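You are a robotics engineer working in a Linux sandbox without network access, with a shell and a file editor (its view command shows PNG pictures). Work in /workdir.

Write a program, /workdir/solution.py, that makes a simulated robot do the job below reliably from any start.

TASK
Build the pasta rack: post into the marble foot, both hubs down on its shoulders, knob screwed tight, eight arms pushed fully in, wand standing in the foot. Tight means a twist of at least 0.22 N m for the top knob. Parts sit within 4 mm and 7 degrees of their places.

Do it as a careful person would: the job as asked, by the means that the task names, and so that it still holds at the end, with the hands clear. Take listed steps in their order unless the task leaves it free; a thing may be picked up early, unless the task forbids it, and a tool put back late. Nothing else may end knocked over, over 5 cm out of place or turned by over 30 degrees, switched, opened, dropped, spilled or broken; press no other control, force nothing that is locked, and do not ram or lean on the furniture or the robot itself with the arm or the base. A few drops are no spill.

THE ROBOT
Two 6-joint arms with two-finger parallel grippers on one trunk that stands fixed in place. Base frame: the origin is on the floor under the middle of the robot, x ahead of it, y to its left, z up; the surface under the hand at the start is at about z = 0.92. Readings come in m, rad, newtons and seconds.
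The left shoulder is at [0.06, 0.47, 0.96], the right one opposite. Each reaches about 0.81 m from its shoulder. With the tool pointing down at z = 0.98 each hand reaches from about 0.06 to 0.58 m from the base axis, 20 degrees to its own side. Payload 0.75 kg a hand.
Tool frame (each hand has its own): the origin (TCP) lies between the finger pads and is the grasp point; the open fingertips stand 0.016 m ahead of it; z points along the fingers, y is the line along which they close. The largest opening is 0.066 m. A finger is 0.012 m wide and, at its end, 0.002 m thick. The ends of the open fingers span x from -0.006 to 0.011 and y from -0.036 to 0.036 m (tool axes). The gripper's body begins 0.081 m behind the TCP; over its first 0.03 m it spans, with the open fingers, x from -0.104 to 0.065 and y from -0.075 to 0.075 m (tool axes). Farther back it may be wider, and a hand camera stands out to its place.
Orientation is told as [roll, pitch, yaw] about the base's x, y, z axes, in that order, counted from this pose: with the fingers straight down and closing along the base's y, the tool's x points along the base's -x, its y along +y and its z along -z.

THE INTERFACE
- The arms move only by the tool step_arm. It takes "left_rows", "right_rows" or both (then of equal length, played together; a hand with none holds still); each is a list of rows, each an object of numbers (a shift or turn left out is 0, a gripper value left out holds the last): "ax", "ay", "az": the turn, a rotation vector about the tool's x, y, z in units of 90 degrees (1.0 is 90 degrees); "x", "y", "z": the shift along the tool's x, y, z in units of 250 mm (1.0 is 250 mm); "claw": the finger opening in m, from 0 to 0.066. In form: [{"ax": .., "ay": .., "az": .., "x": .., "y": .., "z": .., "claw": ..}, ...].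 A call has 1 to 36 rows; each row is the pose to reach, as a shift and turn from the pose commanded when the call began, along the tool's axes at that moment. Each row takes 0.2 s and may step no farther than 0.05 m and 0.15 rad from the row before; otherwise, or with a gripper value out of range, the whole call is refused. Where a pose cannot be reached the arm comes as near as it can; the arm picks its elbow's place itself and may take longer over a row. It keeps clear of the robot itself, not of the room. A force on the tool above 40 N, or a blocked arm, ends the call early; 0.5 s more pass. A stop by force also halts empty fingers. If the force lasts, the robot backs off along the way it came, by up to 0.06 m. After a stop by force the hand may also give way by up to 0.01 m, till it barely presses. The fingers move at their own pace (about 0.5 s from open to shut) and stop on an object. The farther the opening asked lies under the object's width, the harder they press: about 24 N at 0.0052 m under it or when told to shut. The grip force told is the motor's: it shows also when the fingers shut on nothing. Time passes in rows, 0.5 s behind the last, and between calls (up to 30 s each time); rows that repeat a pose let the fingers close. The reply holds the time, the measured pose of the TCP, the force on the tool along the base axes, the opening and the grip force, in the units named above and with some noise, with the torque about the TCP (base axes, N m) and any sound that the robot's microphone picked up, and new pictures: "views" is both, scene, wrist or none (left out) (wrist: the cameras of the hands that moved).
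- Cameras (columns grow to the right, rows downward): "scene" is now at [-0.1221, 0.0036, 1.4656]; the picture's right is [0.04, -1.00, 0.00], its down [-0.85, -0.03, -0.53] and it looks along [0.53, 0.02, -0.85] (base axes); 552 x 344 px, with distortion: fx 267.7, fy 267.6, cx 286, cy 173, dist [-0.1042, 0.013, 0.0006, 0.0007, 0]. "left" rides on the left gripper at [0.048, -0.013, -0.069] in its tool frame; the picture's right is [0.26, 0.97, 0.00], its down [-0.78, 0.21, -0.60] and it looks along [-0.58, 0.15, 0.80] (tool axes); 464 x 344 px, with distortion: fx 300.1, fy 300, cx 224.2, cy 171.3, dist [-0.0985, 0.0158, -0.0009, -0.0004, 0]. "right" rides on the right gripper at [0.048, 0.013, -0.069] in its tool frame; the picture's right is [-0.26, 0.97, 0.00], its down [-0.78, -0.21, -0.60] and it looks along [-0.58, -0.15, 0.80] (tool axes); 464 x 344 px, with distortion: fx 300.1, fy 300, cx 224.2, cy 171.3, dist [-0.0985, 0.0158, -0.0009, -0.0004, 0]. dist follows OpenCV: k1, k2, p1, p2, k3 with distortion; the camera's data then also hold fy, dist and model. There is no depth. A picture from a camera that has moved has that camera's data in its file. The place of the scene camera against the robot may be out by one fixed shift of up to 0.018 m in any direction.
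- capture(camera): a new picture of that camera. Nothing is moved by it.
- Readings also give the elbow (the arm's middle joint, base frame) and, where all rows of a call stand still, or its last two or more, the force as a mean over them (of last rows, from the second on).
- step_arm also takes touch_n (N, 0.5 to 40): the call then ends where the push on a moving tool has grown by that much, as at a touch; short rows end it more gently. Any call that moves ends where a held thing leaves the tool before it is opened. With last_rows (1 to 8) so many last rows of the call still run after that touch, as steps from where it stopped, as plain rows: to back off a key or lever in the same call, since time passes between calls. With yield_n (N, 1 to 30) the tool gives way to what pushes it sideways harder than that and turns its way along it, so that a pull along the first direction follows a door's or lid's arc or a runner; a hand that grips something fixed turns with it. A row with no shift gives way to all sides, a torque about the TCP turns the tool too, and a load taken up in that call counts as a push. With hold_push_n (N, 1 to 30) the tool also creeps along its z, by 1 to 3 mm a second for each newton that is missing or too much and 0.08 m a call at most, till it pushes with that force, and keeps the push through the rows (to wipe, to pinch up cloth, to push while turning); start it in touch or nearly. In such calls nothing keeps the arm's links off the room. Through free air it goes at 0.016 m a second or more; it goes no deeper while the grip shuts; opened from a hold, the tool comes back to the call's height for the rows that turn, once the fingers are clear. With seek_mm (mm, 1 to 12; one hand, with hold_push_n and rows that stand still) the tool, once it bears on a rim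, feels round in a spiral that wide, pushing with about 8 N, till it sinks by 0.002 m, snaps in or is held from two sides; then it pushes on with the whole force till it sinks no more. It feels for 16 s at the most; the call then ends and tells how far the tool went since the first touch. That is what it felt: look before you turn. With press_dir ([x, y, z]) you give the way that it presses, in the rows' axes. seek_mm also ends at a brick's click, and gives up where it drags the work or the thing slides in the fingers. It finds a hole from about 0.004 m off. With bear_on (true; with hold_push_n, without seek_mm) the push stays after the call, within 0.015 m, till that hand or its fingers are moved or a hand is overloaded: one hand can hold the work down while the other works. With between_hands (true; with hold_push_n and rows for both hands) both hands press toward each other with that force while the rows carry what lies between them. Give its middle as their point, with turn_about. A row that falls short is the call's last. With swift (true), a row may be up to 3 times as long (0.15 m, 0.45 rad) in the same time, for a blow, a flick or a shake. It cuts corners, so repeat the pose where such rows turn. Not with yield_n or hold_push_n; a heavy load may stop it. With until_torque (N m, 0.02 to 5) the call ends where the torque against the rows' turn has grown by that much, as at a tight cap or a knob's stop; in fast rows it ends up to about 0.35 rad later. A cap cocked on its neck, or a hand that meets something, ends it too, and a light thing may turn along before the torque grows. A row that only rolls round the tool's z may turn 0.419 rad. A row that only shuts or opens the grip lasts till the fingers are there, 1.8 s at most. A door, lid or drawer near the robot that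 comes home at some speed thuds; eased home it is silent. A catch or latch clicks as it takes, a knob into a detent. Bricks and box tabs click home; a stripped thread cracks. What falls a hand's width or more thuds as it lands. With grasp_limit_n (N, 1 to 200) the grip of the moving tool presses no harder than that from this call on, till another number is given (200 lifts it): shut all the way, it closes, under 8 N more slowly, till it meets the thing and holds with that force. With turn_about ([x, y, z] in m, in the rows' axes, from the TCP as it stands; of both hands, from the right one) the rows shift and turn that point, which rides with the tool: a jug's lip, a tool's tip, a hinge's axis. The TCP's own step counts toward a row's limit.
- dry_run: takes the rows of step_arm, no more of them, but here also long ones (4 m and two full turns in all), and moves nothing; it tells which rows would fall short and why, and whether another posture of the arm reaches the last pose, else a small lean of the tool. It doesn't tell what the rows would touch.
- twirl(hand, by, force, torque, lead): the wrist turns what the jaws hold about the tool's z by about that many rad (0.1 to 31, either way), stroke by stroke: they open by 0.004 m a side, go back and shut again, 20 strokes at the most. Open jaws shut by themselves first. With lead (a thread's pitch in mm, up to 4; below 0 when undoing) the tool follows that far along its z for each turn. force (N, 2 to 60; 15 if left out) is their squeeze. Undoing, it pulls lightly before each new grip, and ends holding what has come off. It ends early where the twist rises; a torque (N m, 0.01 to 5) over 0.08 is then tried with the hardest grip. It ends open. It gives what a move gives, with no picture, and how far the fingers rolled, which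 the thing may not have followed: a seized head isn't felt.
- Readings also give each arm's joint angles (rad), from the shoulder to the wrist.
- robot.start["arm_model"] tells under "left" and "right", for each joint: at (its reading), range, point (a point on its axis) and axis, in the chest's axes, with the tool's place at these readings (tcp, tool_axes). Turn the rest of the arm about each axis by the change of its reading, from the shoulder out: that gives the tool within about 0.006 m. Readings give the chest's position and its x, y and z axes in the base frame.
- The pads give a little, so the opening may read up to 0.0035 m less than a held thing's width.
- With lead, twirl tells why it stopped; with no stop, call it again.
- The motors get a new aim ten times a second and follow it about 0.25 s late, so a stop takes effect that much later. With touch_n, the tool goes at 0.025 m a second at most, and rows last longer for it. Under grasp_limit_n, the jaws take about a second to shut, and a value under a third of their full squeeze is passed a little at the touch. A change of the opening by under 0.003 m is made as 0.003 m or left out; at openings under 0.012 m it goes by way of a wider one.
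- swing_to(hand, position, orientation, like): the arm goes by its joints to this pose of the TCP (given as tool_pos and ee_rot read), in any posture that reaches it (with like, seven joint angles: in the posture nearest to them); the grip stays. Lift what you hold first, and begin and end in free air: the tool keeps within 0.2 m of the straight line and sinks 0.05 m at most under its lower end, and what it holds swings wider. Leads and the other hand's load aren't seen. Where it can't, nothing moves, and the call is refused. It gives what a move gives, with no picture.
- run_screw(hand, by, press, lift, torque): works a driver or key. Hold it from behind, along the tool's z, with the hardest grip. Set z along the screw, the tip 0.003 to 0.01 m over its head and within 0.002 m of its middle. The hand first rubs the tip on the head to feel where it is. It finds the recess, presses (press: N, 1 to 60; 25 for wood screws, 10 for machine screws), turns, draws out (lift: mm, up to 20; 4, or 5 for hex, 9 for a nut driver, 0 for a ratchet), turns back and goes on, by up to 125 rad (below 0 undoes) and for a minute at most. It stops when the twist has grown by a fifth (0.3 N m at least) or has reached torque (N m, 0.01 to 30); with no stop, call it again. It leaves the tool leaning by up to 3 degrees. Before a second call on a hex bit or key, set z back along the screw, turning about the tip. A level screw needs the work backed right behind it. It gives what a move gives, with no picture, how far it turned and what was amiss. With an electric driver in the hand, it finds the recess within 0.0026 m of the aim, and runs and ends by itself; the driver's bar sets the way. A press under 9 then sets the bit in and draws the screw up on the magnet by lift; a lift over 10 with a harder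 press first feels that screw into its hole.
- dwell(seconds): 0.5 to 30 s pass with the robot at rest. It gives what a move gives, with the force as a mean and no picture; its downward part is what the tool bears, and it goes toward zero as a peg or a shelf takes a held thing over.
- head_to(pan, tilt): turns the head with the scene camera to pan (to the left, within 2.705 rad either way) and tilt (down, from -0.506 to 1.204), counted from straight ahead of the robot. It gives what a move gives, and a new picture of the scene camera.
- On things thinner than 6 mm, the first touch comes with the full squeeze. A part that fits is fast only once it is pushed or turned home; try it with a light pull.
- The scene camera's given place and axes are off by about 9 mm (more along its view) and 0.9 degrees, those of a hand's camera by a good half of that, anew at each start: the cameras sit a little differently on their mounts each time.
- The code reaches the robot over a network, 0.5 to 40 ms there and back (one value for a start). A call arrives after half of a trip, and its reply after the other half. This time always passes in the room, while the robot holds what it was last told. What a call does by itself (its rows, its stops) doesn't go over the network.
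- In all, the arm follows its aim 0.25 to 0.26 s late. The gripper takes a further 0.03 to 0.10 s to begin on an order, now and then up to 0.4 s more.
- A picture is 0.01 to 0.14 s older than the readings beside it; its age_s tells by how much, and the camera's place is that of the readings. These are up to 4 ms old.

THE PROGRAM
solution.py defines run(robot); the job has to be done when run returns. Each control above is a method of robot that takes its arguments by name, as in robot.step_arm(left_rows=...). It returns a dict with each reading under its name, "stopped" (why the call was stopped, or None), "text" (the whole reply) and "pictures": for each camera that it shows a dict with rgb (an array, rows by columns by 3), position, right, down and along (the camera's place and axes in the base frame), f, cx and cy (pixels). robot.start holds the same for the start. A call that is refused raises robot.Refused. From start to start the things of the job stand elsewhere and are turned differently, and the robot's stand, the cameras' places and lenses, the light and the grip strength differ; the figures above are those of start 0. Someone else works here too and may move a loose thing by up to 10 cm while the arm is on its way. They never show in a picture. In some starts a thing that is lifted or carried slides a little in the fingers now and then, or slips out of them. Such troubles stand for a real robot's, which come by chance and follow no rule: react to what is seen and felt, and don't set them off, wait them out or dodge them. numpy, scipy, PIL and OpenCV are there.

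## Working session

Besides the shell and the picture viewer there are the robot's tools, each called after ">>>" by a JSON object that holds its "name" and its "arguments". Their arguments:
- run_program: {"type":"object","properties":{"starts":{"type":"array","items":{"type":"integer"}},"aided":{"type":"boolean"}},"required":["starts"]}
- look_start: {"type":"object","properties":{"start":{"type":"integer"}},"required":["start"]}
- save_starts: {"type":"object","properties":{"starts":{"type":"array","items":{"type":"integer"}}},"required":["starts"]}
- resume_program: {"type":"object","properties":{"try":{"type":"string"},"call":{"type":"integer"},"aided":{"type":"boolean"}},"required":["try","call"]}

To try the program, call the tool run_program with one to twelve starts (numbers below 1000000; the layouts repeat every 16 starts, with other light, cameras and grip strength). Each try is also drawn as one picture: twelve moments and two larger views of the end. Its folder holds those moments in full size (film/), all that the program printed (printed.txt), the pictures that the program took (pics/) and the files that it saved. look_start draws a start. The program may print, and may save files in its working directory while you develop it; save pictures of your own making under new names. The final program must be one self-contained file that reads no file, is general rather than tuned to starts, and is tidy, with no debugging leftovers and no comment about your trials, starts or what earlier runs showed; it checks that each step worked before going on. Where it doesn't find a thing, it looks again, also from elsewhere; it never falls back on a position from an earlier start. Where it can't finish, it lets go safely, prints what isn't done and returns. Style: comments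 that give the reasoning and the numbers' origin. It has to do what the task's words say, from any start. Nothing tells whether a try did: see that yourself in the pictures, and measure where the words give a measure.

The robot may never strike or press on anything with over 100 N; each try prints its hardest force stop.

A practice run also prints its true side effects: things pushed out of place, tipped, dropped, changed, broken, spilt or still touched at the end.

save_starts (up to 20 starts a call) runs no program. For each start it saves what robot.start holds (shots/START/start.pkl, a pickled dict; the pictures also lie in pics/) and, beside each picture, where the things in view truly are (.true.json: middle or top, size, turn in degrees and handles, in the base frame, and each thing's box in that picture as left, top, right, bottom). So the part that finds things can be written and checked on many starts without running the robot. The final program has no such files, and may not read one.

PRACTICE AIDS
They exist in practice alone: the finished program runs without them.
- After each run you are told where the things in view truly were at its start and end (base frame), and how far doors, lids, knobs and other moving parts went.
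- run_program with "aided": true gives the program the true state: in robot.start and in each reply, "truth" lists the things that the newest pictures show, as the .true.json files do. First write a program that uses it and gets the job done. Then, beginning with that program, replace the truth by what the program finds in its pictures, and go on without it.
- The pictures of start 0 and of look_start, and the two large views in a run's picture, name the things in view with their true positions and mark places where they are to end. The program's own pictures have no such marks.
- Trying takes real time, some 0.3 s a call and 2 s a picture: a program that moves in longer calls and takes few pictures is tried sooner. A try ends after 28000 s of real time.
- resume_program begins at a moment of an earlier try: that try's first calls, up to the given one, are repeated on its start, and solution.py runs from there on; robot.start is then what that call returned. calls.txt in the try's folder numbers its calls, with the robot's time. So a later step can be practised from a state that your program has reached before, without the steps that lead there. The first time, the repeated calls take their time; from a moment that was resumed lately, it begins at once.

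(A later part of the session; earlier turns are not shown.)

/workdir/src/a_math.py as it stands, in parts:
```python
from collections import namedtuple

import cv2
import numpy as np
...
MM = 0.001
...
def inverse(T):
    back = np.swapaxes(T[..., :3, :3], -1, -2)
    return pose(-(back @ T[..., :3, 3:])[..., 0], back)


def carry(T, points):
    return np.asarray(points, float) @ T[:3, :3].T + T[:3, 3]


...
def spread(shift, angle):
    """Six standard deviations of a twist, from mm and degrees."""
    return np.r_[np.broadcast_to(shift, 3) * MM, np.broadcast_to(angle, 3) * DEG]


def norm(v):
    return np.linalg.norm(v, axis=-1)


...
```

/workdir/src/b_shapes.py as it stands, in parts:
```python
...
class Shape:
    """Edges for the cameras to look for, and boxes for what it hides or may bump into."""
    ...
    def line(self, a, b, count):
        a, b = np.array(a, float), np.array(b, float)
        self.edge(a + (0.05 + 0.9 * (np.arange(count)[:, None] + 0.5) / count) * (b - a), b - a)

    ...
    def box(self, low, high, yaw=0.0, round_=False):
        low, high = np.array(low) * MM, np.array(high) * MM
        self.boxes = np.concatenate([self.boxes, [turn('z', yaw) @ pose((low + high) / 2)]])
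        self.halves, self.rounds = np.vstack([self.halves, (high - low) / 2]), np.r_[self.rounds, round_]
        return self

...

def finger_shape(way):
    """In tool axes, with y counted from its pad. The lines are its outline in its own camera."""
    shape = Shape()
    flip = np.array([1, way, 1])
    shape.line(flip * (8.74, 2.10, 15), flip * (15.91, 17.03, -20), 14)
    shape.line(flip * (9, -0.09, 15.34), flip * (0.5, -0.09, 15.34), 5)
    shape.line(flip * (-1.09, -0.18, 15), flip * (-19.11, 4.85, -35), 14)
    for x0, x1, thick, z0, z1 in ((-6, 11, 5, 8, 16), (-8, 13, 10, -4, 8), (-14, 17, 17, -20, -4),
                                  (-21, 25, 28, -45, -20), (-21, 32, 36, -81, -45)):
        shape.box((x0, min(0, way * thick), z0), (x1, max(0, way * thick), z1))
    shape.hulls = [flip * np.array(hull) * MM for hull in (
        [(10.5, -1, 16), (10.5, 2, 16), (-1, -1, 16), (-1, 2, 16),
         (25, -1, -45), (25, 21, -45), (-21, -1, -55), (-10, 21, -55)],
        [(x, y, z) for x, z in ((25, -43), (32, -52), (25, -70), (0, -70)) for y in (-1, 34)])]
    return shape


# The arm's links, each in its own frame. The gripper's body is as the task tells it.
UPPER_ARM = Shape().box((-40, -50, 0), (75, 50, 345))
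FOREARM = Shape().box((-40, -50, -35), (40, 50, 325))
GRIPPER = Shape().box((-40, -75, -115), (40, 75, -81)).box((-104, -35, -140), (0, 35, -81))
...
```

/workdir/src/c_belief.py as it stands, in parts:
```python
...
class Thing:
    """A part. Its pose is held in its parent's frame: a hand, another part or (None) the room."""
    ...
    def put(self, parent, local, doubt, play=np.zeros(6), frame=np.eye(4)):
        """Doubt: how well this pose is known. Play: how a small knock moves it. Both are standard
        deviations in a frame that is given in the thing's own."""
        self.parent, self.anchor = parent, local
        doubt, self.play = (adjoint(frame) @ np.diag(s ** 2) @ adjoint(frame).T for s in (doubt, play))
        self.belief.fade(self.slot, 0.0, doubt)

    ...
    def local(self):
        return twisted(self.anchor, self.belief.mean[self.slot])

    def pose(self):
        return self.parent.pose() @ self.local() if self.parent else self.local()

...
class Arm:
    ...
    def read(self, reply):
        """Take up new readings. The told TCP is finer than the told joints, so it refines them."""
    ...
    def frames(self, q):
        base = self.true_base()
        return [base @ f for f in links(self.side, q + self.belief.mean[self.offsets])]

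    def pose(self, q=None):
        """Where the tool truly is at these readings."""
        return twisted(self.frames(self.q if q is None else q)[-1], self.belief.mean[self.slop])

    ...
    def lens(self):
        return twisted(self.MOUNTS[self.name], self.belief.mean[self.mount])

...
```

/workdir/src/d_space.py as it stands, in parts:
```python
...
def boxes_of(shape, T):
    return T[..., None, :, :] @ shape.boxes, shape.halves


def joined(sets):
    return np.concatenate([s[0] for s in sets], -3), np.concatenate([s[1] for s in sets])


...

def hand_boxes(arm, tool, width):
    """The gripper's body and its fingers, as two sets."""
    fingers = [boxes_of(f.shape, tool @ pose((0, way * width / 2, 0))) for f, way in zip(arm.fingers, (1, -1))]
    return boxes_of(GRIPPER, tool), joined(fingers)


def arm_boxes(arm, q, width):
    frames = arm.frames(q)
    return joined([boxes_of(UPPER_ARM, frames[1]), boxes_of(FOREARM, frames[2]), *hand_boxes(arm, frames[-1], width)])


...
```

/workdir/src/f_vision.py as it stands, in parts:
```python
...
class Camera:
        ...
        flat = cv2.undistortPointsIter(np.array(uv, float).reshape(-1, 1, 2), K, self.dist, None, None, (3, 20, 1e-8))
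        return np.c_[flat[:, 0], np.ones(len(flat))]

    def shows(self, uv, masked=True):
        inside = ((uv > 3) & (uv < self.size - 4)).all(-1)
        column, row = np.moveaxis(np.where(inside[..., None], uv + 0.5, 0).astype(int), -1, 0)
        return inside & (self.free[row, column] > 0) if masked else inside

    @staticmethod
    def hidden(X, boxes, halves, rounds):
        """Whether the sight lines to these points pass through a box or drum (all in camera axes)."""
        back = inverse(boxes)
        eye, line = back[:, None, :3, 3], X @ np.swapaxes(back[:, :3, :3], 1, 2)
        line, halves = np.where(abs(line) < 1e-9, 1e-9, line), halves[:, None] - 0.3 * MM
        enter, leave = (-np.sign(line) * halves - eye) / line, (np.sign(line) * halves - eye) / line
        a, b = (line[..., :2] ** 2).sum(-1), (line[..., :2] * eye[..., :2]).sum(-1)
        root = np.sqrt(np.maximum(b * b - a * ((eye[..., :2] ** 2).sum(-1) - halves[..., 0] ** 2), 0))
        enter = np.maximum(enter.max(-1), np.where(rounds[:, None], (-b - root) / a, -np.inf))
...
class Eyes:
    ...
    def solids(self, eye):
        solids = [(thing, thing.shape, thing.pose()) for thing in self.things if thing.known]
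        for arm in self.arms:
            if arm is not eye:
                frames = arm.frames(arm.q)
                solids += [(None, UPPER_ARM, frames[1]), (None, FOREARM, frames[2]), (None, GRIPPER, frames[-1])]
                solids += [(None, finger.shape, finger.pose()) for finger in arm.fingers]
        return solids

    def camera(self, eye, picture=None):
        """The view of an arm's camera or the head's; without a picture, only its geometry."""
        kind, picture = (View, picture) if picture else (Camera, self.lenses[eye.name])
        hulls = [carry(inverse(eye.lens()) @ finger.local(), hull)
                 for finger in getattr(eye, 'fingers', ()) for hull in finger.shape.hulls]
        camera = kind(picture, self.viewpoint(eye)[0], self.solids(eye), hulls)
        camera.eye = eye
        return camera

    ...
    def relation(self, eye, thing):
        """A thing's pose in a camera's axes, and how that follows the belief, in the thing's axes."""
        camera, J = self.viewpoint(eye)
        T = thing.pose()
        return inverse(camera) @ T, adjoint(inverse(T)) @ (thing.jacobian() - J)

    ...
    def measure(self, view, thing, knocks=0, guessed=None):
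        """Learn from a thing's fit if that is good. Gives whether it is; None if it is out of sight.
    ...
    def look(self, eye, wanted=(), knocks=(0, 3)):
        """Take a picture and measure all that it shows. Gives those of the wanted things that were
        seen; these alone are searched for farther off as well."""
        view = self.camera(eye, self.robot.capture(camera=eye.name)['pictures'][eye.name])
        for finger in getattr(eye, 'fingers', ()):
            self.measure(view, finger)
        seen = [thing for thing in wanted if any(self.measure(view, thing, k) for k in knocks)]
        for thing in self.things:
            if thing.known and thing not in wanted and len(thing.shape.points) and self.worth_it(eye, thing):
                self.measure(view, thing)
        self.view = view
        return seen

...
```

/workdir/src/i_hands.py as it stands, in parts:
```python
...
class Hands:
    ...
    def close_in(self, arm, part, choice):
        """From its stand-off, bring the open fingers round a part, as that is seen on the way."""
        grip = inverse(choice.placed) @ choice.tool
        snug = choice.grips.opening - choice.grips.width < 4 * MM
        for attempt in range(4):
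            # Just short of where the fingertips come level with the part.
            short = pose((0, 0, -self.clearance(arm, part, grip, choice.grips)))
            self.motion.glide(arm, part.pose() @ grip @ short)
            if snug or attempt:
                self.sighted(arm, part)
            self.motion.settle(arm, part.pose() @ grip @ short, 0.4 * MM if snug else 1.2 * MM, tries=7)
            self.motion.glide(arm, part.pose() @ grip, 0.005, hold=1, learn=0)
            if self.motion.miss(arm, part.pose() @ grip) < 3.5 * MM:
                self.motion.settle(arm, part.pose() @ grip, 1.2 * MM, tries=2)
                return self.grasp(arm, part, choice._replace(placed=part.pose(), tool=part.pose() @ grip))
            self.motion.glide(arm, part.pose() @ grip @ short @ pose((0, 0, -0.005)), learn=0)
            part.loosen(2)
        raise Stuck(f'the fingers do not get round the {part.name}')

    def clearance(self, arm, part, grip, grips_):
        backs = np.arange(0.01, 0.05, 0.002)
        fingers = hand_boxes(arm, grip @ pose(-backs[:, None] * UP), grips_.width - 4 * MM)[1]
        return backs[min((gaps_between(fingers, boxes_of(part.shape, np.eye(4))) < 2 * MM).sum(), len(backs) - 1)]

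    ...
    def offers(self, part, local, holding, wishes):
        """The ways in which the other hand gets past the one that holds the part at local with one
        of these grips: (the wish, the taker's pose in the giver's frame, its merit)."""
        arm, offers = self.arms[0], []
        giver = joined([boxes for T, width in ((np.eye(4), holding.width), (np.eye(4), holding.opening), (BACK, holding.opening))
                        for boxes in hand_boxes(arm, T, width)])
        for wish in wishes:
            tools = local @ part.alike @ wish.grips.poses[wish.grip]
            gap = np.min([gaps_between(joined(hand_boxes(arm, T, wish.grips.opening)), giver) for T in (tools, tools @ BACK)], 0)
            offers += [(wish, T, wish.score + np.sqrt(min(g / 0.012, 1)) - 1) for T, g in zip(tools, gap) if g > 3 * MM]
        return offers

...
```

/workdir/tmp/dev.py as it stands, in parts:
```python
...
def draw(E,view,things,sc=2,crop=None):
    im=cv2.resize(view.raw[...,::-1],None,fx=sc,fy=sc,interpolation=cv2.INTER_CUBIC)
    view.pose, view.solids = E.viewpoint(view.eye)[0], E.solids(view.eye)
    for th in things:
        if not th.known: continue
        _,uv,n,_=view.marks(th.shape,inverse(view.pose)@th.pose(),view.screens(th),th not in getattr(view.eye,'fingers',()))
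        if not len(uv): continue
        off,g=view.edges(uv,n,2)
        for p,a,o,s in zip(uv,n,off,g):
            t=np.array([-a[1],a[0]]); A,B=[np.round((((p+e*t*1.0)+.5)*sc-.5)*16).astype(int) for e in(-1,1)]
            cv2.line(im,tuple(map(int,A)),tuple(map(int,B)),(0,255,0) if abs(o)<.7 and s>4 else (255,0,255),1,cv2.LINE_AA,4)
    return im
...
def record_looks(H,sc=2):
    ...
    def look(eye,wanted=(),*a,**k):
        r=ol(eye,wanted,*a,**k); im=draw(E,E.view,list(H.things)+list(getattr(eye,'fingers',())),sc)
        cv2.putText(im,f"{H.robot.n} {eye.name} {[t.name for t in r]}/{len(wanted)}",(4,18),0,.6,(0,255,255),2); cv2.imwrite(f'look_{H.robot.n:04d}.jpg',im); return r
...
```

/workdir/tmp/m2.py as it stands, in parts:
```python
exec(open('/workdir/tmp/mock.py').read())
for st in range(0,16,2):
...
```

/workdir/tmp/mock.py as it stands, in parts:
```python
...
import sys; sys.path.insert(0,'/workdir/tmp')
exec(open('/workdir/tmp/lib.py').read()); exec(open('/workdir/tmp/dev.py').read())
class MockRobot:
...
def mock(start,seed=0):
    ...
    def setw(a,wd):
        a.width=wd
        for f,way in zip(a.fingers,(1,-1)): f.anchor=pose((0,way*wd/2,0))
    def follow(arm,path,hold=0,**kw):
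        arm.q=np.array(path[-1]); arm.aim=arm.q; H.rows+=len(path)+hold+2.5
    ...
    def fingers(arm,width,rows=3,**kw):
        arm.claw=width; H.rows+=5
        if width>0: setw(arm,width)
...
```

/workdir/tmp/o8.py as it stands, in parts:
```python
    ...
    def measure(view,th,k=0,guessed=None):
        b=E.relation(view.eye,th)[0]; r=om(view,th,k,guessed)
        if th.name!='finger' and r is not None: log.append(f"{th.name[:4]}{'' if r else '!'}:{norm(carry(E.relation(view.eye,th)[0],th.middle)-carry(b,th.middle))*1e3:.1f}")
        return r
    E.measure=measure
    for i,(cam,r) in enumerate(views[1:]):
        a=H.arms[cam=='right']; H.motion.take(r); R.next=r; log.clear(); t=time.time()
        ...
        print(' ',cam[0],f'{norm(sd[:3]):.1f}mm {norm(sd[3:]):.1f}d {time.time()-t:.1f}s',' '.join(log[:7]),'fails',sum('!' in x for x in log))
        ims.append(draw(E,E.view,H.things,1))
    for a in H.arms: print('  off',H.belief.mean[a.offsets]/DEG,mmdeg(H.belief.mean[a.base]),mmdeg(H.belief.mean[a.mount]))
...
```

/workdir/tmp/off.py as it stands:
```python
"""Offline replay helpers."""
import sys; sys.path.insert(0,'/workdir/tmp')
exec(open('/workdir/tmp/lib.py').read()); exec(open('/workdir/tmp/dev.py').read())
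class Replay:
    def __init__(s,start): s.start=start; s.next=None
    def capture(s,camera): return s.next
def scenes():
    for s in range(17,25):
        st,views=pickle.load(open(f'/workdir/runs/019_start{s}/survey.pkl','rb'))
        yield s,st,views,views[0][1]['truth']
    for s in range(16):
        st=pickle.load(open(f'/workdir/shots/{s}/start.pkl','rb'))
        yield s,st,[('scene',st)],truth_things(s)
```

```bash
cd /workdir && sed -i 's/draw(E,E.view,H.things,1)/draw(E,E.view,H.things+a.fingers,1)/' tmp/o8.py && python3 tmp/o8.py 24 17
```

```text
start 17
  l 8.0mm 0.8d 0.4s foot:34.4 post:3.5 knob:1.6 fails 0
  l 2.6mm 0.5d 0.3s foot:5.3 post:1.2 pale:0.8 fails 0
  l 1.9mm 0.5d 0.2s pale:7.5 post:0.7 dark:0.7 fails 0
  l 1.2mm 0.4d 0.2s foot!:0.0 post:2.7 knob:2.2 fails 1
  l 1.1mm 0.3d 0.1s knob!:0.0 foot:3.6 post:0.3 pale:0.6 fails 1
  r 3.4mm 0.6d 0.3s foot:4.8 rod :1.1 fails 0
  r 2.7mm 0.5d 0.1s foot:4.8 pale:0.7 fails 0
  r 3.1mm 0.6d 0.2s rod :3.9 wand:1.1 rod :0.1 rod :0.5 rod :0.6 rod :0.2 fails 0
  r 1.2mm 0.4d 0.1s foot:9.0 fails 0
  r 1.3mm 0.4d 0.2s rod :1.6 rod :0.6 rod :0.4 rod :0.6 rod :0.4 rod :0.6 fails 0
  off [ 1.25 -0.26  0.08 -3.85 -0.1   2.77] [ 1.3 -0.2 -2.   0.4 -0.   0. ] [ 0.8 -1.4  6.9 -0.1 -0.8  0.4]
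  off [-0.15  0.06  0.37  1.9  -0.41  3.6 ] [ 3.2  0.8 -4.9  0.5 -0.5  0. ] [-0.9  4.7 -3.   0.1 -0.3 -0.3]
  err [[0, 4], [-1, 4], [-1, 4], [-1, 5], [0, 5], [1, 3], [3, 2]]
start 24
  l 2.4mm 0.7d 0.3s foot:30.7 post:3.0 dark:1.0 fails 0
  l 1.8mm 0.5d 0.2s foot:7.4 dark:0.9 fails 0
  l 1.9mm 0.4d 0.1s pale:3.4 dark:0.7 knob:0.5 fails 0
  l 1.8mm 0.4d 0.2s foot!:0.0 dark!:0.0 fails 2
  l 1.9mm 0.3d 0.2s knob:3.5 foot:2.4 pale:0.6 fails 0
  r 1.0mm 0.4d 0.3s foot:13.2 rod !:0.0 rod :0.6 fails 1
  r 1.1mm 0.3d 0.1s foot:3.3 dark:1.3 fails 0
  r 1.1mm 0.3d 0.2s rod :1.0 rod :0.8 rod :1.1 rod :0.8 rod :0.3 fails 0
  r 0.7mm 0.2d 0.1s foot:3.1 post:1.0 rod :0.3 dark:0.6 fails 0
  r 0.9mm 0.2d 0.1s rod :0.9 rod :0.6 rod :0.2 rod :0.2 rod :0.2 fails 0
  off [-0.29 -0.91  0.89 -1.55  1.19  1.32] [ 1.5 -3.9 -8.3  0.2  0.4  0. ] [-2.4  2.5 -9.8 -0.  -0.1 -0.2]
  off [ 0.64 -0.03 -0.25 -0.64  0.6   1.5 ] [-0.2  5.9 -1.  -0.1  0.   0. ] [-2.   5.1  1.6  0.   0.1 -0. ]
  err [[-5, 9], [-7, 10], [-7, 11], [-7, 10], [-8, 12], [-3, 9], [-3, 9]]
```

View /workdir/tmp/c24.png

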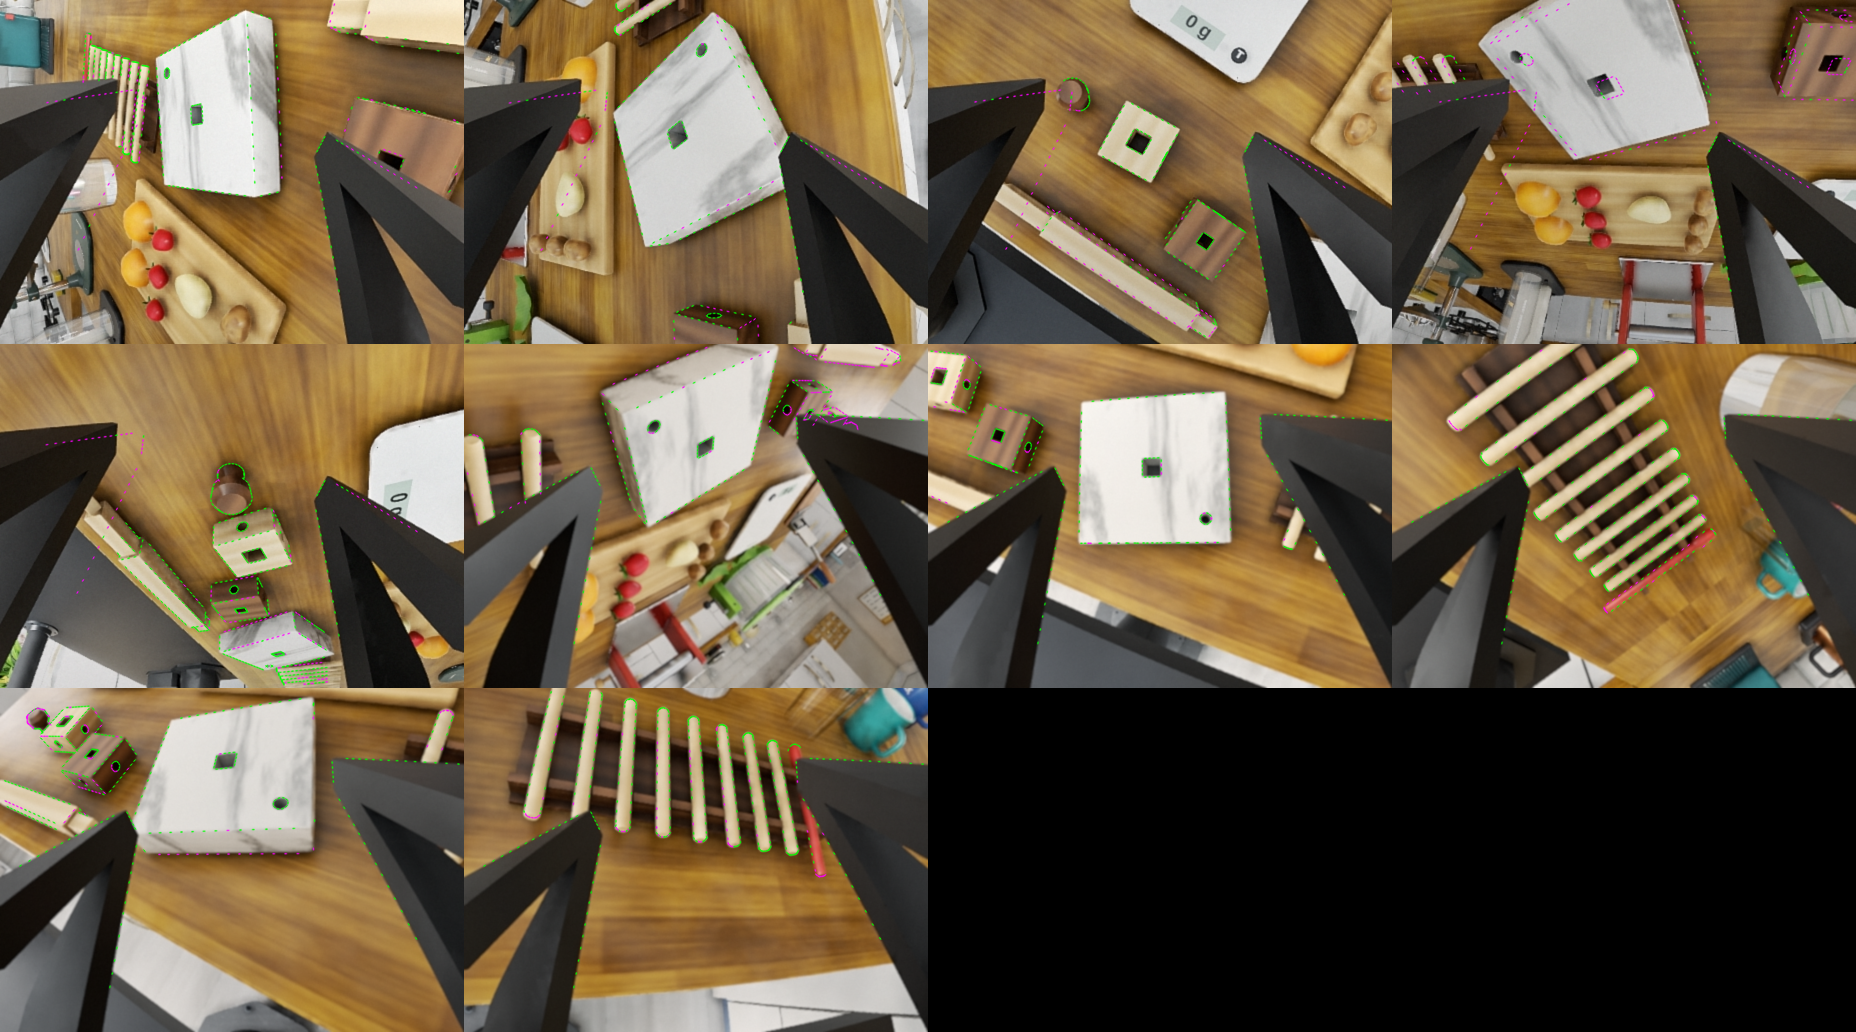

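```bash
cd /workdir && grep -n "fingers\b" src/*.py | grep -v '"""\|#' | grep -v "motion.fingers\|def fingers" | cut -c1-190
```

```text
src/c_belief.py:119:        self.fingers = [Thing(belief, 'finger', finger_shape(way)) for way in (1, -1)]
src/c_belief.py:120:        for finger in self.fingers:
src/c_belief.py:139:        for finger, way in zip(self.fingers, (1, -1)):
src/d_space.py:48:    fingers = [boxes_of(f.shape, tool @ pose((0, way * width / 2, 0))) for f, way in zip(arm.fingers, (1, -1))]
src/d_space.py:49:    return boxes_of(GRIPPER, tool), joined(fingers)
src/d_space.py:69:        body, fingers = hand_boxes(self.arm, frames[-1], self.width)
src/d_space.py:72:        hand = joined([body, fingers] + loads)
src/d_space.py:74:                gaps_between(joined([fingers] + loads), self.obstacles) * fine,
src/f_vision.py:8:    def __init__(self, picture, T, solids, fingers=()):
src/f_vision.py:13:        for hull in fingers:
src/f_vision.py:95:    def __init__(self, picture, T, solids, fingers=()):
src/f_vision.py:96:        super().__init__(picture, T, solids, fingers)
src/f_vision.py:209:                solids += [(None, finger.shape, finger.pose()) for finger in arm.fingers]
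src/f_vision.py:216:                 for finger in getattr(eye, 'fingers', ()) for hull in finger.shape.hulls]
src/f_vision.py:241:        own = thing in getattr(view.eye, 'fingers', ())
src/f_vision.py:273:        for finger in getattr(eye, 'fingers', ()):
src/i_hands.py:158:            raise Stuck(f'the fingers shut to {arm.width / MM:.0f} mm, not on the {part.name}')
src/i_hands.py:182:        raise Stuck(f'the fingers do not get round the {part.name}')
src/i_hands.py:186:        fingers = hand_boxes(arm, grip @ pose(-backs[:, None] * UP), grips_.width - 4 * MM)[1]
src/i_hands.py:187:        return backs[min((gaps_between(fingers, boxes_of(part.shape, np.eye(4))) < 2 * MM).sum(), len(backs) - 1)]
```

```bash
cd /workdir && python3 - <<'E'
def sub(p,*pairs):
    s=open(p).read()
    for a,b in pairs:
        assert a in s,(p,a); s=s.replace(a,b)
    open(p,'w').write(s)
p='src/b_shapes.py'; s=open(p).read()
a=s.index("def finger_shape(way):"); b=s.index("# The arm's links")
s=s[:a]+'''@lru_cache(64)
def fingers_shape(width):
    """Both fingers at this opening (m), in tool axes. The lines are their outlines in their own
    camera, and the hulls what they cover there."""
    shape = Shape()
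    shape.hulls = []
    for way in (1, -1):
        def place(*points):
            return (np.array(points) + (0, width / MM / 2, 0)) * (1, way, 1)
        shape.line(*place((8.74, 2.10, 15), (15.91, 17.03, -20)), 14)
        shape.line(*place((9, -0.09, 15.34), (0.5, -0.09, 15.34)), 5)
        shape.line(*place((-1.09, -0.18, 15), (-19.11, 4.85, -35)), 14)
        for x0, x1, thick, z0, z1 in ((-6, 11, 5, 8, 16), (-8, 13, 10, -4, 8), (-14, 17, 17, -20, -4),
                                      (-21, 25, 28, -45, -20), (-21, 32, 36, -81, -45)):
            shape.box(*np.sort(place((x0, 0, z0), (x1, thick, z1)), 0))
        shape.hulls += [MM * place((10.5, -1, 16), (10.5, 2, 16), (-1, -1, 16), (-1, 2, 16),
                                   (25, -1, -45), (25, 21, -45), (-21, -1, -55), (-10, 21, -55)),
                        MM * place(*[(x, y, z) for x, z in ((25, -43), (32, -52), (25, -70), (0, -70)) for y in (-1, 34)])]
    return shape


'''+s[b:]
open(p,'w').write(s)
sub('src/a_math.py',("from collections import namedtuple\n","from collections import namedtuple\nfrom functools import lru_cache\n"))
sub('src/c_belief.py',("""        self.fingers = [Thing(belief, 'finger', finger_shape(way)) for way in (1, -1)]
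        for finger in self.fingers:
            finger.put(self, np.eye(4), spread(0.05, 0.02))
""","""        self.fingers = Thing(belief, 'fingers', None)
        self.fingers.put(self, np.eye(4), spread(0.05, 0.02))
"""),("""        for finger, way in zip(self.fingers, (1, -1)):
            finger.anchor = pose((0, way * self.width / 2, 0))
""","""        self.fingers.shape = fingers_shape(self.width)
"""))
sub('src/d_space.py',("""def hand_boxes(arm, tool, width):""","def hand_boxes(tool, width):"),("""    fingers = [boxes_of(f.shape, tool @ pose((0, way * width / 2, 0))) for f, way in zip(arm.fingers, (1, -1))]
    return boxes_of(GRIPPER, tool), joined(fingers)""","    return boxes_of(GRIPPER, tool), boxes_of(fingers_shape(width), tool)"),("hand_boxes(arm, frames","hand_boxes(frames"),("hand_boxes(self.arm, frames","hand_boxes(frames"))
sub('src/i_hands.py',("hand_boxes(arm, ","hand_boxes("),("arm, offers = self.arms[0], []","offers = []"),("self.clearance(arm, part,","self.clearance(part,"),("def clearance(self, arm, part,","@staticmethod\n    def clearance(part,"))
sub('src/f_vision.py',("""                solids += [(None, UPPER_ARM, frames[1]), (None, FOREARM, frames[2]), (None, GRIPPER, frames[-1])]
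                solids += [(None, finger.shape, finger.pose()) for finger in arm.fingers]
""","""                solids += [(None, UPPER_ARM, frames[1]), (None, FOREARM, frames[2]), (None, GRIPPER, frames[-1]),
                           (None, arm.fingers.shape, frames[-1])]
"""),("""        hulls = [carry(inverse(eye.lens()) @ finger.local(), hull)
                 for finger in getattr(eye, 'fingers', ()) for hull in finger.shape.hulls]
""","""        hulls = [] if eye is self.head else [carry(inverse(eye.lens()), hull) for hull in eye.fingers.shape.hulls]
"""),("own = thing in getattr(view.eye, 'fingers', ())","own = thing is getattr(view.eye, 'fingers', None)"),
("""        view = self.camera(eye, self.robot.capture(camera=eye.name)['pictures'][eye.name])
        for finger in getattr(eye, 'fingers', ()):
            self.measure(view, finger)
""","""        picture = self.robot.capture(camera=eye.name)['pictures'][eye.name]
        if eye is not self.head:
            self.measure(self.camera(eye, picture), eye.fingers)
        view = self.camera(eye, picture)
"""))
sub('tmp/dev.py',("th not in getattr(view.eye,'fingers',())","th is not getattr(view.eye,'fingers',None)"),("list(getattr(eye,'fingers',()))","([eye.fingers] if eye is not E.head else [])"))
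sub('tmp/mock.py',("        for f,way in zip(a.fingers,(1,-1)): f.anchor=pose((0,way*wd/2,0))\n","        a.fingers.shape=fingers_shape(wd)\n"))
sub('tmp/o8.py',("H.things+a.fingers","H.things+[a.fingers]"),("""        b=E.relation(view.eye,th)[0]; r=om(view,th,k,guessed)
        if th.name!='finger' and r is not None: log.append(f"{th.name[:4]}{'' if r else '!'}:{norm(carry(E.relation(view.eye,th)[0],th.middle)-carry(b,th.middle))*1e3:.1f}")""","""        r=om(view,th,k,guessed)
        if r is not None: log.append(f"{th.name[:4]}{'' if r else '!'}:{LAST[0].quality:.2f}/{LAST[0].surprise:.0f}")"""),("    E.measure=measure\n","""    E.measure=measure; LAST=[0]; omm=E.match
    def match(*a):
        r=omm(*a); LAST[0]=r[0]; return r
    E.match=match
"""),("log[:7]","log[:5]"))
E
python3 build.py; python3 tmp/o8.py 17 18 19 20 > tmp/a.txt & cd /workdir; sleep 2; python3 tmp/o8.py 21 22 23 24 >tmp/b.txt; wait; cat tmp/a.txt tmp/b.txt
```

```text
start 17
  l 8.0mm 0.8d 0.6s fing!:0.46/4 foot:0.77/3 post:0.95/4 knob:0.87/3 fails 1
  l 5.5mm 0.7d 0.3s fing!:0.51/2 foot:0.84/3 post:0.91/4 pale:0.88/1 fails 1
  l 3.7mm 0.6d 0.3s fing!:0.41/10 pale:0.91/1 post:0.93/1 dark:0.77/4 fails 1
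  l 1.4mm 0.5d 0.3s fing!:0.43/19 foot:0.81/6 post:0.86/1 knob:0.84/2 fails 1
  l 0.8mm 0.2d 0.2s fing:0.98/2 knob:0.73/0 foot:0.78/0 post:0.91/1 pale:0.95/3 fails 0
  r 1.1mm 0.3d 0.4s fing:0.97/5 foot:0.84/3 rod :0.96/4 fails 0
  r 0.9mm 0.3d 0.2s fing:0.93/0 foot:0.96/1 pale:0.85/2 fails 0
  r 1.9mm 0.4d 0.4s fing:0.91/0 rod :0.74/1 wand:0.91/4 rod :0.85/1 rod :0.88/1 fails 0
  r 0.8mm 0.2d 0.1s fing:0.95/0 foot:0.85/5 fails 0
  r 1.1mm 0.2d 0.3s fing:0.92/0 rod :0.97/2 rod :0.95/1 rod :0.96/1 rod :0.98/1 fails 0
  off [ 0.82 -0.09 -0.08 -3.88 -0.11  1.84] [ 0.  -0.3  1.6  0.4  0.1  0. ] [ 1.1 -1.5 11.2  0.1 -0.3 -0.1]
  off [-0.46  0.2  -0.11  2.12 -0.3   2.21] [ 4.1  0.9 -0.1  0.2 -0.1  0. ] [-5.4  2.7 -0.1 -0.1 -0.4  0.4]
  err [[4, 5], [2, 5], [2, 5], [2, 6], [3, 5], [5, 4], [6, 4]]
start 18
  l 1.2mm 0.4d 0.5s fing:0.69/10 foot:0.82/5 post:0.91/0 dark:0.91/1 fails 0
  l 1.1mm 0.3d 0.2s fing:0.64/1 foot:0.94/6 post:0.85/0 dark:0.75/3 fails 0
  l 1.3mm 0.3d 0.2s fing:0.66/0 pale:0.90/24 post:0.97/20 fails 0
  l 0.8mm 0.2d 0.2s fing:0.72/0 foot:0.81/18 post:0.88/1 dark:0.87/3 fails 0
  l 1.9mm 0.4d 0.2s fing:0.70/1 knob:0.87/4 fails 0
  r 1.0mm 0.3d 0.5s fing:0.65/2 foot:0.74/7 rod :0.85/2 rod :0.86/0 dark:0.73/0 fails 0
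  r 1.0mm 0.3d 0.3s fing:0.62/1 foot:0.80/21 fails 0
  r 1.2mm 0.3d 0.3s fing:0.62/1 rod :0.76/17 wand:0.80/3 rod :0.76/1 rod :0.82/3 fails 0
  r 0.7mm 0.2d 0.2s fing!:0.54/0 foot:0.75/18 rod :0.84/2 rod :0.95/2 dark:0.68/5 fails 1
  r 1.4mm 0.3d 0.3s fing:0.68/0 rod !:0.78/43 foot!:0.32/3 rod !:0.80/40 rod !:0.78/38 fails 5
  off [ 0.8  -0.22  0.03 -0.22 -0.05 -0.95] [-7.2 -9.5 -2.   0.3  0.2  0. ] [-2.4  0.8 -8.  -0.4  1.2 -1. ]
  off [ 0.5  -1.82  1.6  -3.13  4.32  2.04] [ 4.8  3.3 -5.  -1.1 -0.1  0. ] [0.5 2.4 2.7 0.1 0.6 0. ]
  err [[-15, -12], [-11, -11], [-11, -14], [-14, -11], [-10, -14], [-15, -12], [-20, -13]]
start 19
  l 1.0mm 0.3d 0.5s fing:0.97/4 foot:0.82/2 post:0.92/2 dark:0.85/6 fails 0
  l 0.9mm 0.3d 0.3s fing:0.93/0 foot:0.95/2 dark:0.85/0 fails 0
  l 1.0mm 0.2d 0.1s fing:0.92/0 pale:0.91/1 post:0.79/2 dark:0.79/1 fails 0
  l 0.7mm 0.2d 0.2s fing:0.92/0 foot:0.94/0 post:0.92/0 pale:0.92/3 fails 0
  l 1.4mm 0.3d 0.2s fing:0.98/0 knob:0.75/1 pale:0.87/1 dark:0.84/3 fails 0
  r 0.9mm 0.3d 0.5s fing:0.74/0 foot:0.84/7 rod :0.97/3 rod :0.98/2 fails 0
  r 0.7mm 0.2d 0.3s fing:0.72/0 foot:0.82/3 rod :0.97/1 rod :0.99/1 dark:0.87/4 fails 0
  r 1.1mm 0.3d 0.3s fing:0.73/1 rod :0.97/3 rod :0.99/0 rod :0.98/1 rod :0.98/1 fails 0
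  r 0.6mm 0.2d 0.3s fing:0.72/0 foot:0.82/3 rod :0.94/1 rod :0.98/1 rod :0.98/0 fails 0
  r 1.0mm 0.2d 0.2s fing:0.73/2 rod :0.97/9 foot:0.71/1 fails 0
  off [ 0.37  0.01 -0.33 -1.13  1.39  3.52] [ 4.1 -0.9  0.9  0.2  0.1  0. ] [-0.7 -6.8 -6.  -0.2  0.3 -0. ]
  off [ 0.04 -0.36  0.75 -0.39 -2.39  5.47] [-4.1  2.5 -2.6 -0.1 -0.5  0. ] [ 1.2  0.5  0.6  0.1 -0.1  0.1]
  err [[1, 0], [0, 0], [1, 0], [0, 1], [1, 0], [0, -1], [2, -2]]
start 20
  l 1.0mm 0.3d 0.6s fing:0.96/4 foot:0.84/5 post:0.93/2 dark:0.76/5 fails 0
  l 0.9mm 0.3d 0.3s fing:0.88/0 foot:0.86/1 post:0.89/0 dark:0.73/5 fails 0
  l 1.7mm 0.3d 0.2s fing:0.96/0 pale:0.95/1 foot:0.72/4 dark:0.85/11 fails 0
  l 0.8mm 0.2d 0.2s fing:0.93/0 foot:0.88/1 fails 0
  l 1.0mm 0.2d 0.2s fing:0.95/1 knob:0.87/1 post:0.90/3 pale:0.98/1 fails 0
  r 1.1mm 0.3d 0.6s fing:0.93/2 foot:0.73/1 rod :0.95/4 rod :0.90/3 fails 0
  r 0.9mm 0.3d 0.3s fing:0.92/0 foot:0.80/2 rod :0.94/1 rod :0.98/0 fails 0
  r 2.1mm 0.4d 0.2s fing:0.94/0 rod :0.98/2 fails 0
  r 0.8mm 0.2d 0.2s fing:0.97/0 foot:0.88/2 rod :0.97/3 rod :0.95/1 fails 0
  r 0.9mm 0.2d 0.2s fing:0.95/0 rod :0.98/2 rod :0.99/1 rod :0.98/1 rod :0.99/0 fails 0
  off [-0.89 -0.06 -0.06  3.52 -0.65 -0.86] [ 3.   3.1  2.7 -0.1  0.2  0. ] [-0.1  5.3  1.2  0.1  0.6 -0.3]
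  off [-0.33 -0.08  0.32  0.04 -1.13  0.98] [-1.1 -1.   2.4  0.   0.2  0. ] [-0.6  3.2 -7.2  0.3  0.2  0. ]
  err [[4, -1], [5, -1], [5, -2], [5, -1], [6, -1], [3, -2], [2, -3]]
start 21
  l 8.1mm 0.8d 0.4s fing!:0.54/6 foot:0.76/1 dark:0.76/1 fails 1
  l 1.1mm 0.3d 0.3s fing:0.69/2 foot:0.87/1 post:0.81/1 dark:0.86/1 fails 0
  l 1.5mm 0.3d 0.2s fing:0.69/0 pale:0.94/1 foot:0.94/1 dark:0.70/2 knob:0.82/0 fails 0
  l 0.8mm 0.2d 0.1s fing:0.69/0 foot:0.88/1 dark:0.85/1 fails 0
  l 1.7mm 0.2d 0.2s fing:0.69/0 knob:0.61/1 foot:0.97/3 pale:0.92/2 fails 0
  r 1.1mm 0.4d 0.4s fing:0.96/3 foot:0.86/1 fails 0
  r 1.0mm 0.3d 0.2s fing:0.97/1 foot:0.81/1 fails 0
  r 1.8mm 0.4d 0.1s fing:0.96/0 rod :0.94/3 foot:0.93/0 fails 0
  r 0.7mm 0.2d 0.2s fing:0.94/0 foot:0.82/7 post:0.80/1 dark:0.90/0 fails 0
  r 1.2mm 0.3d 0.3s fing:0.85/0 rod :0.95/7 rod :0.98/3 rod :0.97/2 rod :0.95/14 fails 0
  off [ 0.02  0.15 -0.3  -0.34 -0.21  0.68] [0.6 0.1 3.8 0.2 0.2 0. ] [-1.6  0.3 -0.2 -0.4  0.1  0.3]
  off [-0.02  0.   -0.06 -0.39  0.06  0.17] [ 1.7 -0.3  0.4 -0.   0.1  0. ] [  1.8  -2.7 -11.    0.1  -0.2  -0.1]
  err [[3, -1], [3, 1], [4, 0], [3, -1], [3, 1], [3, -2], [2, -2]]
start 22
  l 8.0mm 0.8d 0.5s fing!:0.55/5 foot:0.78/1 post:0.83/1 fails 1
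  l 4.7mm 0.7d 0.3s fing!:0.52/6 foot:0.82/4 post:0.73/0 dark:0.82/1 fails 1
  l 2.2mm 0.3d 0.3s fing:0.75/4 pale:0.88/3 foot:0.65/2 knob:0.66/0 fails 0
  l 0.8mm 0.2d 0.2s fing:0.71/1 foot:0.70/1 post:0.82/1 fails 0
  l 1.3mm 0.3d 0.2s fing:0.71/1 knob!:0.59/2 pale:0.91/2 dark:0.71/4 fails 1
  r 7.8mm 0.8d 0.4s fing!:0.58/0 foot:0.79/2 post:0.92/1 rod :0.99/2 fails 1
  r 4.3mm 0.5d 0.4s fing!:0.39/1 foot:0.97/2 post:0.89/1 rod :0.98/1 rod :0.98/1 fails 1
  r 2.4mm 0.5d 0.3s fing!:0.58/2 rod :0.88/1 foot:0.90/2 wand:0.99/5 rod :0.92/1 fails 1
  r 1.3mm 0.5d 0.2s fing!:0.56/7 foot:0.85/2 fails 1
  r 1.0mm 0.3d 0.3s fing:0.94/6 rod :0.98/1 rod :0.97/2 rod :0.97/1 rod :0.98/0 fails 0
  off [-0.26 -0.11  0.03  0.71 -0.6   2.59] [-0.9 -0.2 -0.7  0.   0.   0. ] [-3.  -7.3  4.1 -0.2 -0.4  0.5]
  off [ 0.04  0.34 -0.09 -0.5   0.51  0.55] [ 1.4  0.8 -0.6  0.1 -0.2  0. ] [ 3.3 -2.2  8.5  0.1 -0.1  0.5]
  err [[1, 0], [0, 0], [1, 1], [1, 0], [1, 1], [2, 0], [3, 0]]
start 23
  l 8.0mm 0.8d 0.4s fing!:0.58/5 foot:0.92/3 pale:0.82/1 fails 1
  l 4.9mm 0.6d 0.5s fing!:0.57/10 foot:0.86/2 pale:0.85/1 dark:0.89/4 fails 1
  l 1.1mm 0.3d 0.3s fing:0.78/3 pale:0.89/6 post:0.94/1 dark:0.86/12 fails 0
  l 0.8mm 0.2d 0.2s fing:0.67/0 foot:0.86/4 post:0.93/0 pale:0.92/1 fails 0
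  l 1.6mm 0.3d 0.2s fing:0.81/1 knob:0.81/1 pale:0.92/2 dark:0.87/7 fails 0
  r 1.1mm 0.3d 0.5s fing:0.93/6 foot:0.82/2 rod :0.87/7 fails 0
  r 0.9mm 0.2d 0.3s fing:0.92/0 foot:0.80/3 rod :0.86/1 fails 0
  r 2.0mm 0.3d 0.1s fing:0.84/1 rod :0.96/1 fails 0
  r 0.8mm 0.2d 0.1s fing:0.96/0 foot:0.89/10 fails 0
  r 1.4mm 0.3d 0.2s fing:0.86/0 rod :0.96/4 foot!:0.37/0 fails 1
  off [ 1.26  0.04  0.11 -3.62 -1.23 -3.74] [-0.3 -2.3  0.1  0.3 -0.   0. ] [ 3.4 -1.2 -4.2  0.2  0.4 -0.3]
  off [-0.06  0.13 -0.06 -1.35  1.37 -0.96] [1.  2.8 3.6 0.2 0.5 0. ] [  4.9   2.  -11.2  -0.    0.1   0.5]
  err [[0, 0], [1, 1], [3, 1], [1, 3], [2, 1], [1, -1], [-1, -1]]
start 24
  l 1.0mm 0.4d 0.4s fing:0.59/3 foot:0.86/4 post:0.89/6 dark:0.77/23 fails 0
  l 0.9mm 0.3d 0.2s fing!:0.44/1 foot:0.77/5 post!:0.67/0 dark!:0.37/1 fails 3
  l 1.6mm 0.3d 0.1s fing!:0.54/1 pale:0.94/17 dark!:0.22/0 knob:0.70/2 fails 2
  l 0.8mm 0.3d 0.1s fing!:0.51/0 foot:0.87/20 dark:0.77/6 fails 1
  l 1.5mm 0.2d 0.2s fing!:0.44/2 knob:0.80/5 foot:0.69/10 pale:0.88/5 fails 1
  r 1.0mm 0.3d 0.4s fing:0.89/2 foot:0.75/1 rod :0.70/1 rod :0.75/1 fails 0
  r 1.1mm 0.2d 0.2s fing:0.89/1 foot:0.86/12 dark:0.77/6 fails 0
  r 1.1mm 0.3d 0.2s fing:0.95/1 rod :0.88/2 rod :0.93/4 rod :0.83/3 rod :0.89/2 fails 0
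  r 0.7mm 0.2d 0.2s fing:0.91/1 foot:0.73/2 post:0.84/4 rod :0.87/2 dark:0.69/9 fails 0
  r 0.9mm 0.2d 0.2s fing:0.90/0 rod :0.78/1 rod :0.90/4 rod :0.92/4 rod :0.87/2 fails 0
  off [ 1.03  0.59 -0.67 -1.62  1.31  3.34] [ 0.6  5.9  2.6  0.2 -0.2  0. ] [-2.7  0.6  7.7 -0.4 -0.5  0.2]
  off [ 0.51 -0.03 -0.22 -0.63  0.6   1.48] [ 1.3 -2.8 -0.2 -0.1  0.1  0. ] [-2.   5.1  1.7  0.1  0.1 -0. ]
  err [[-2, -1], [-4, 0], [-4, 2], [-5, 0], [-5, 2], [-1, 0], [-1, -1]]
```

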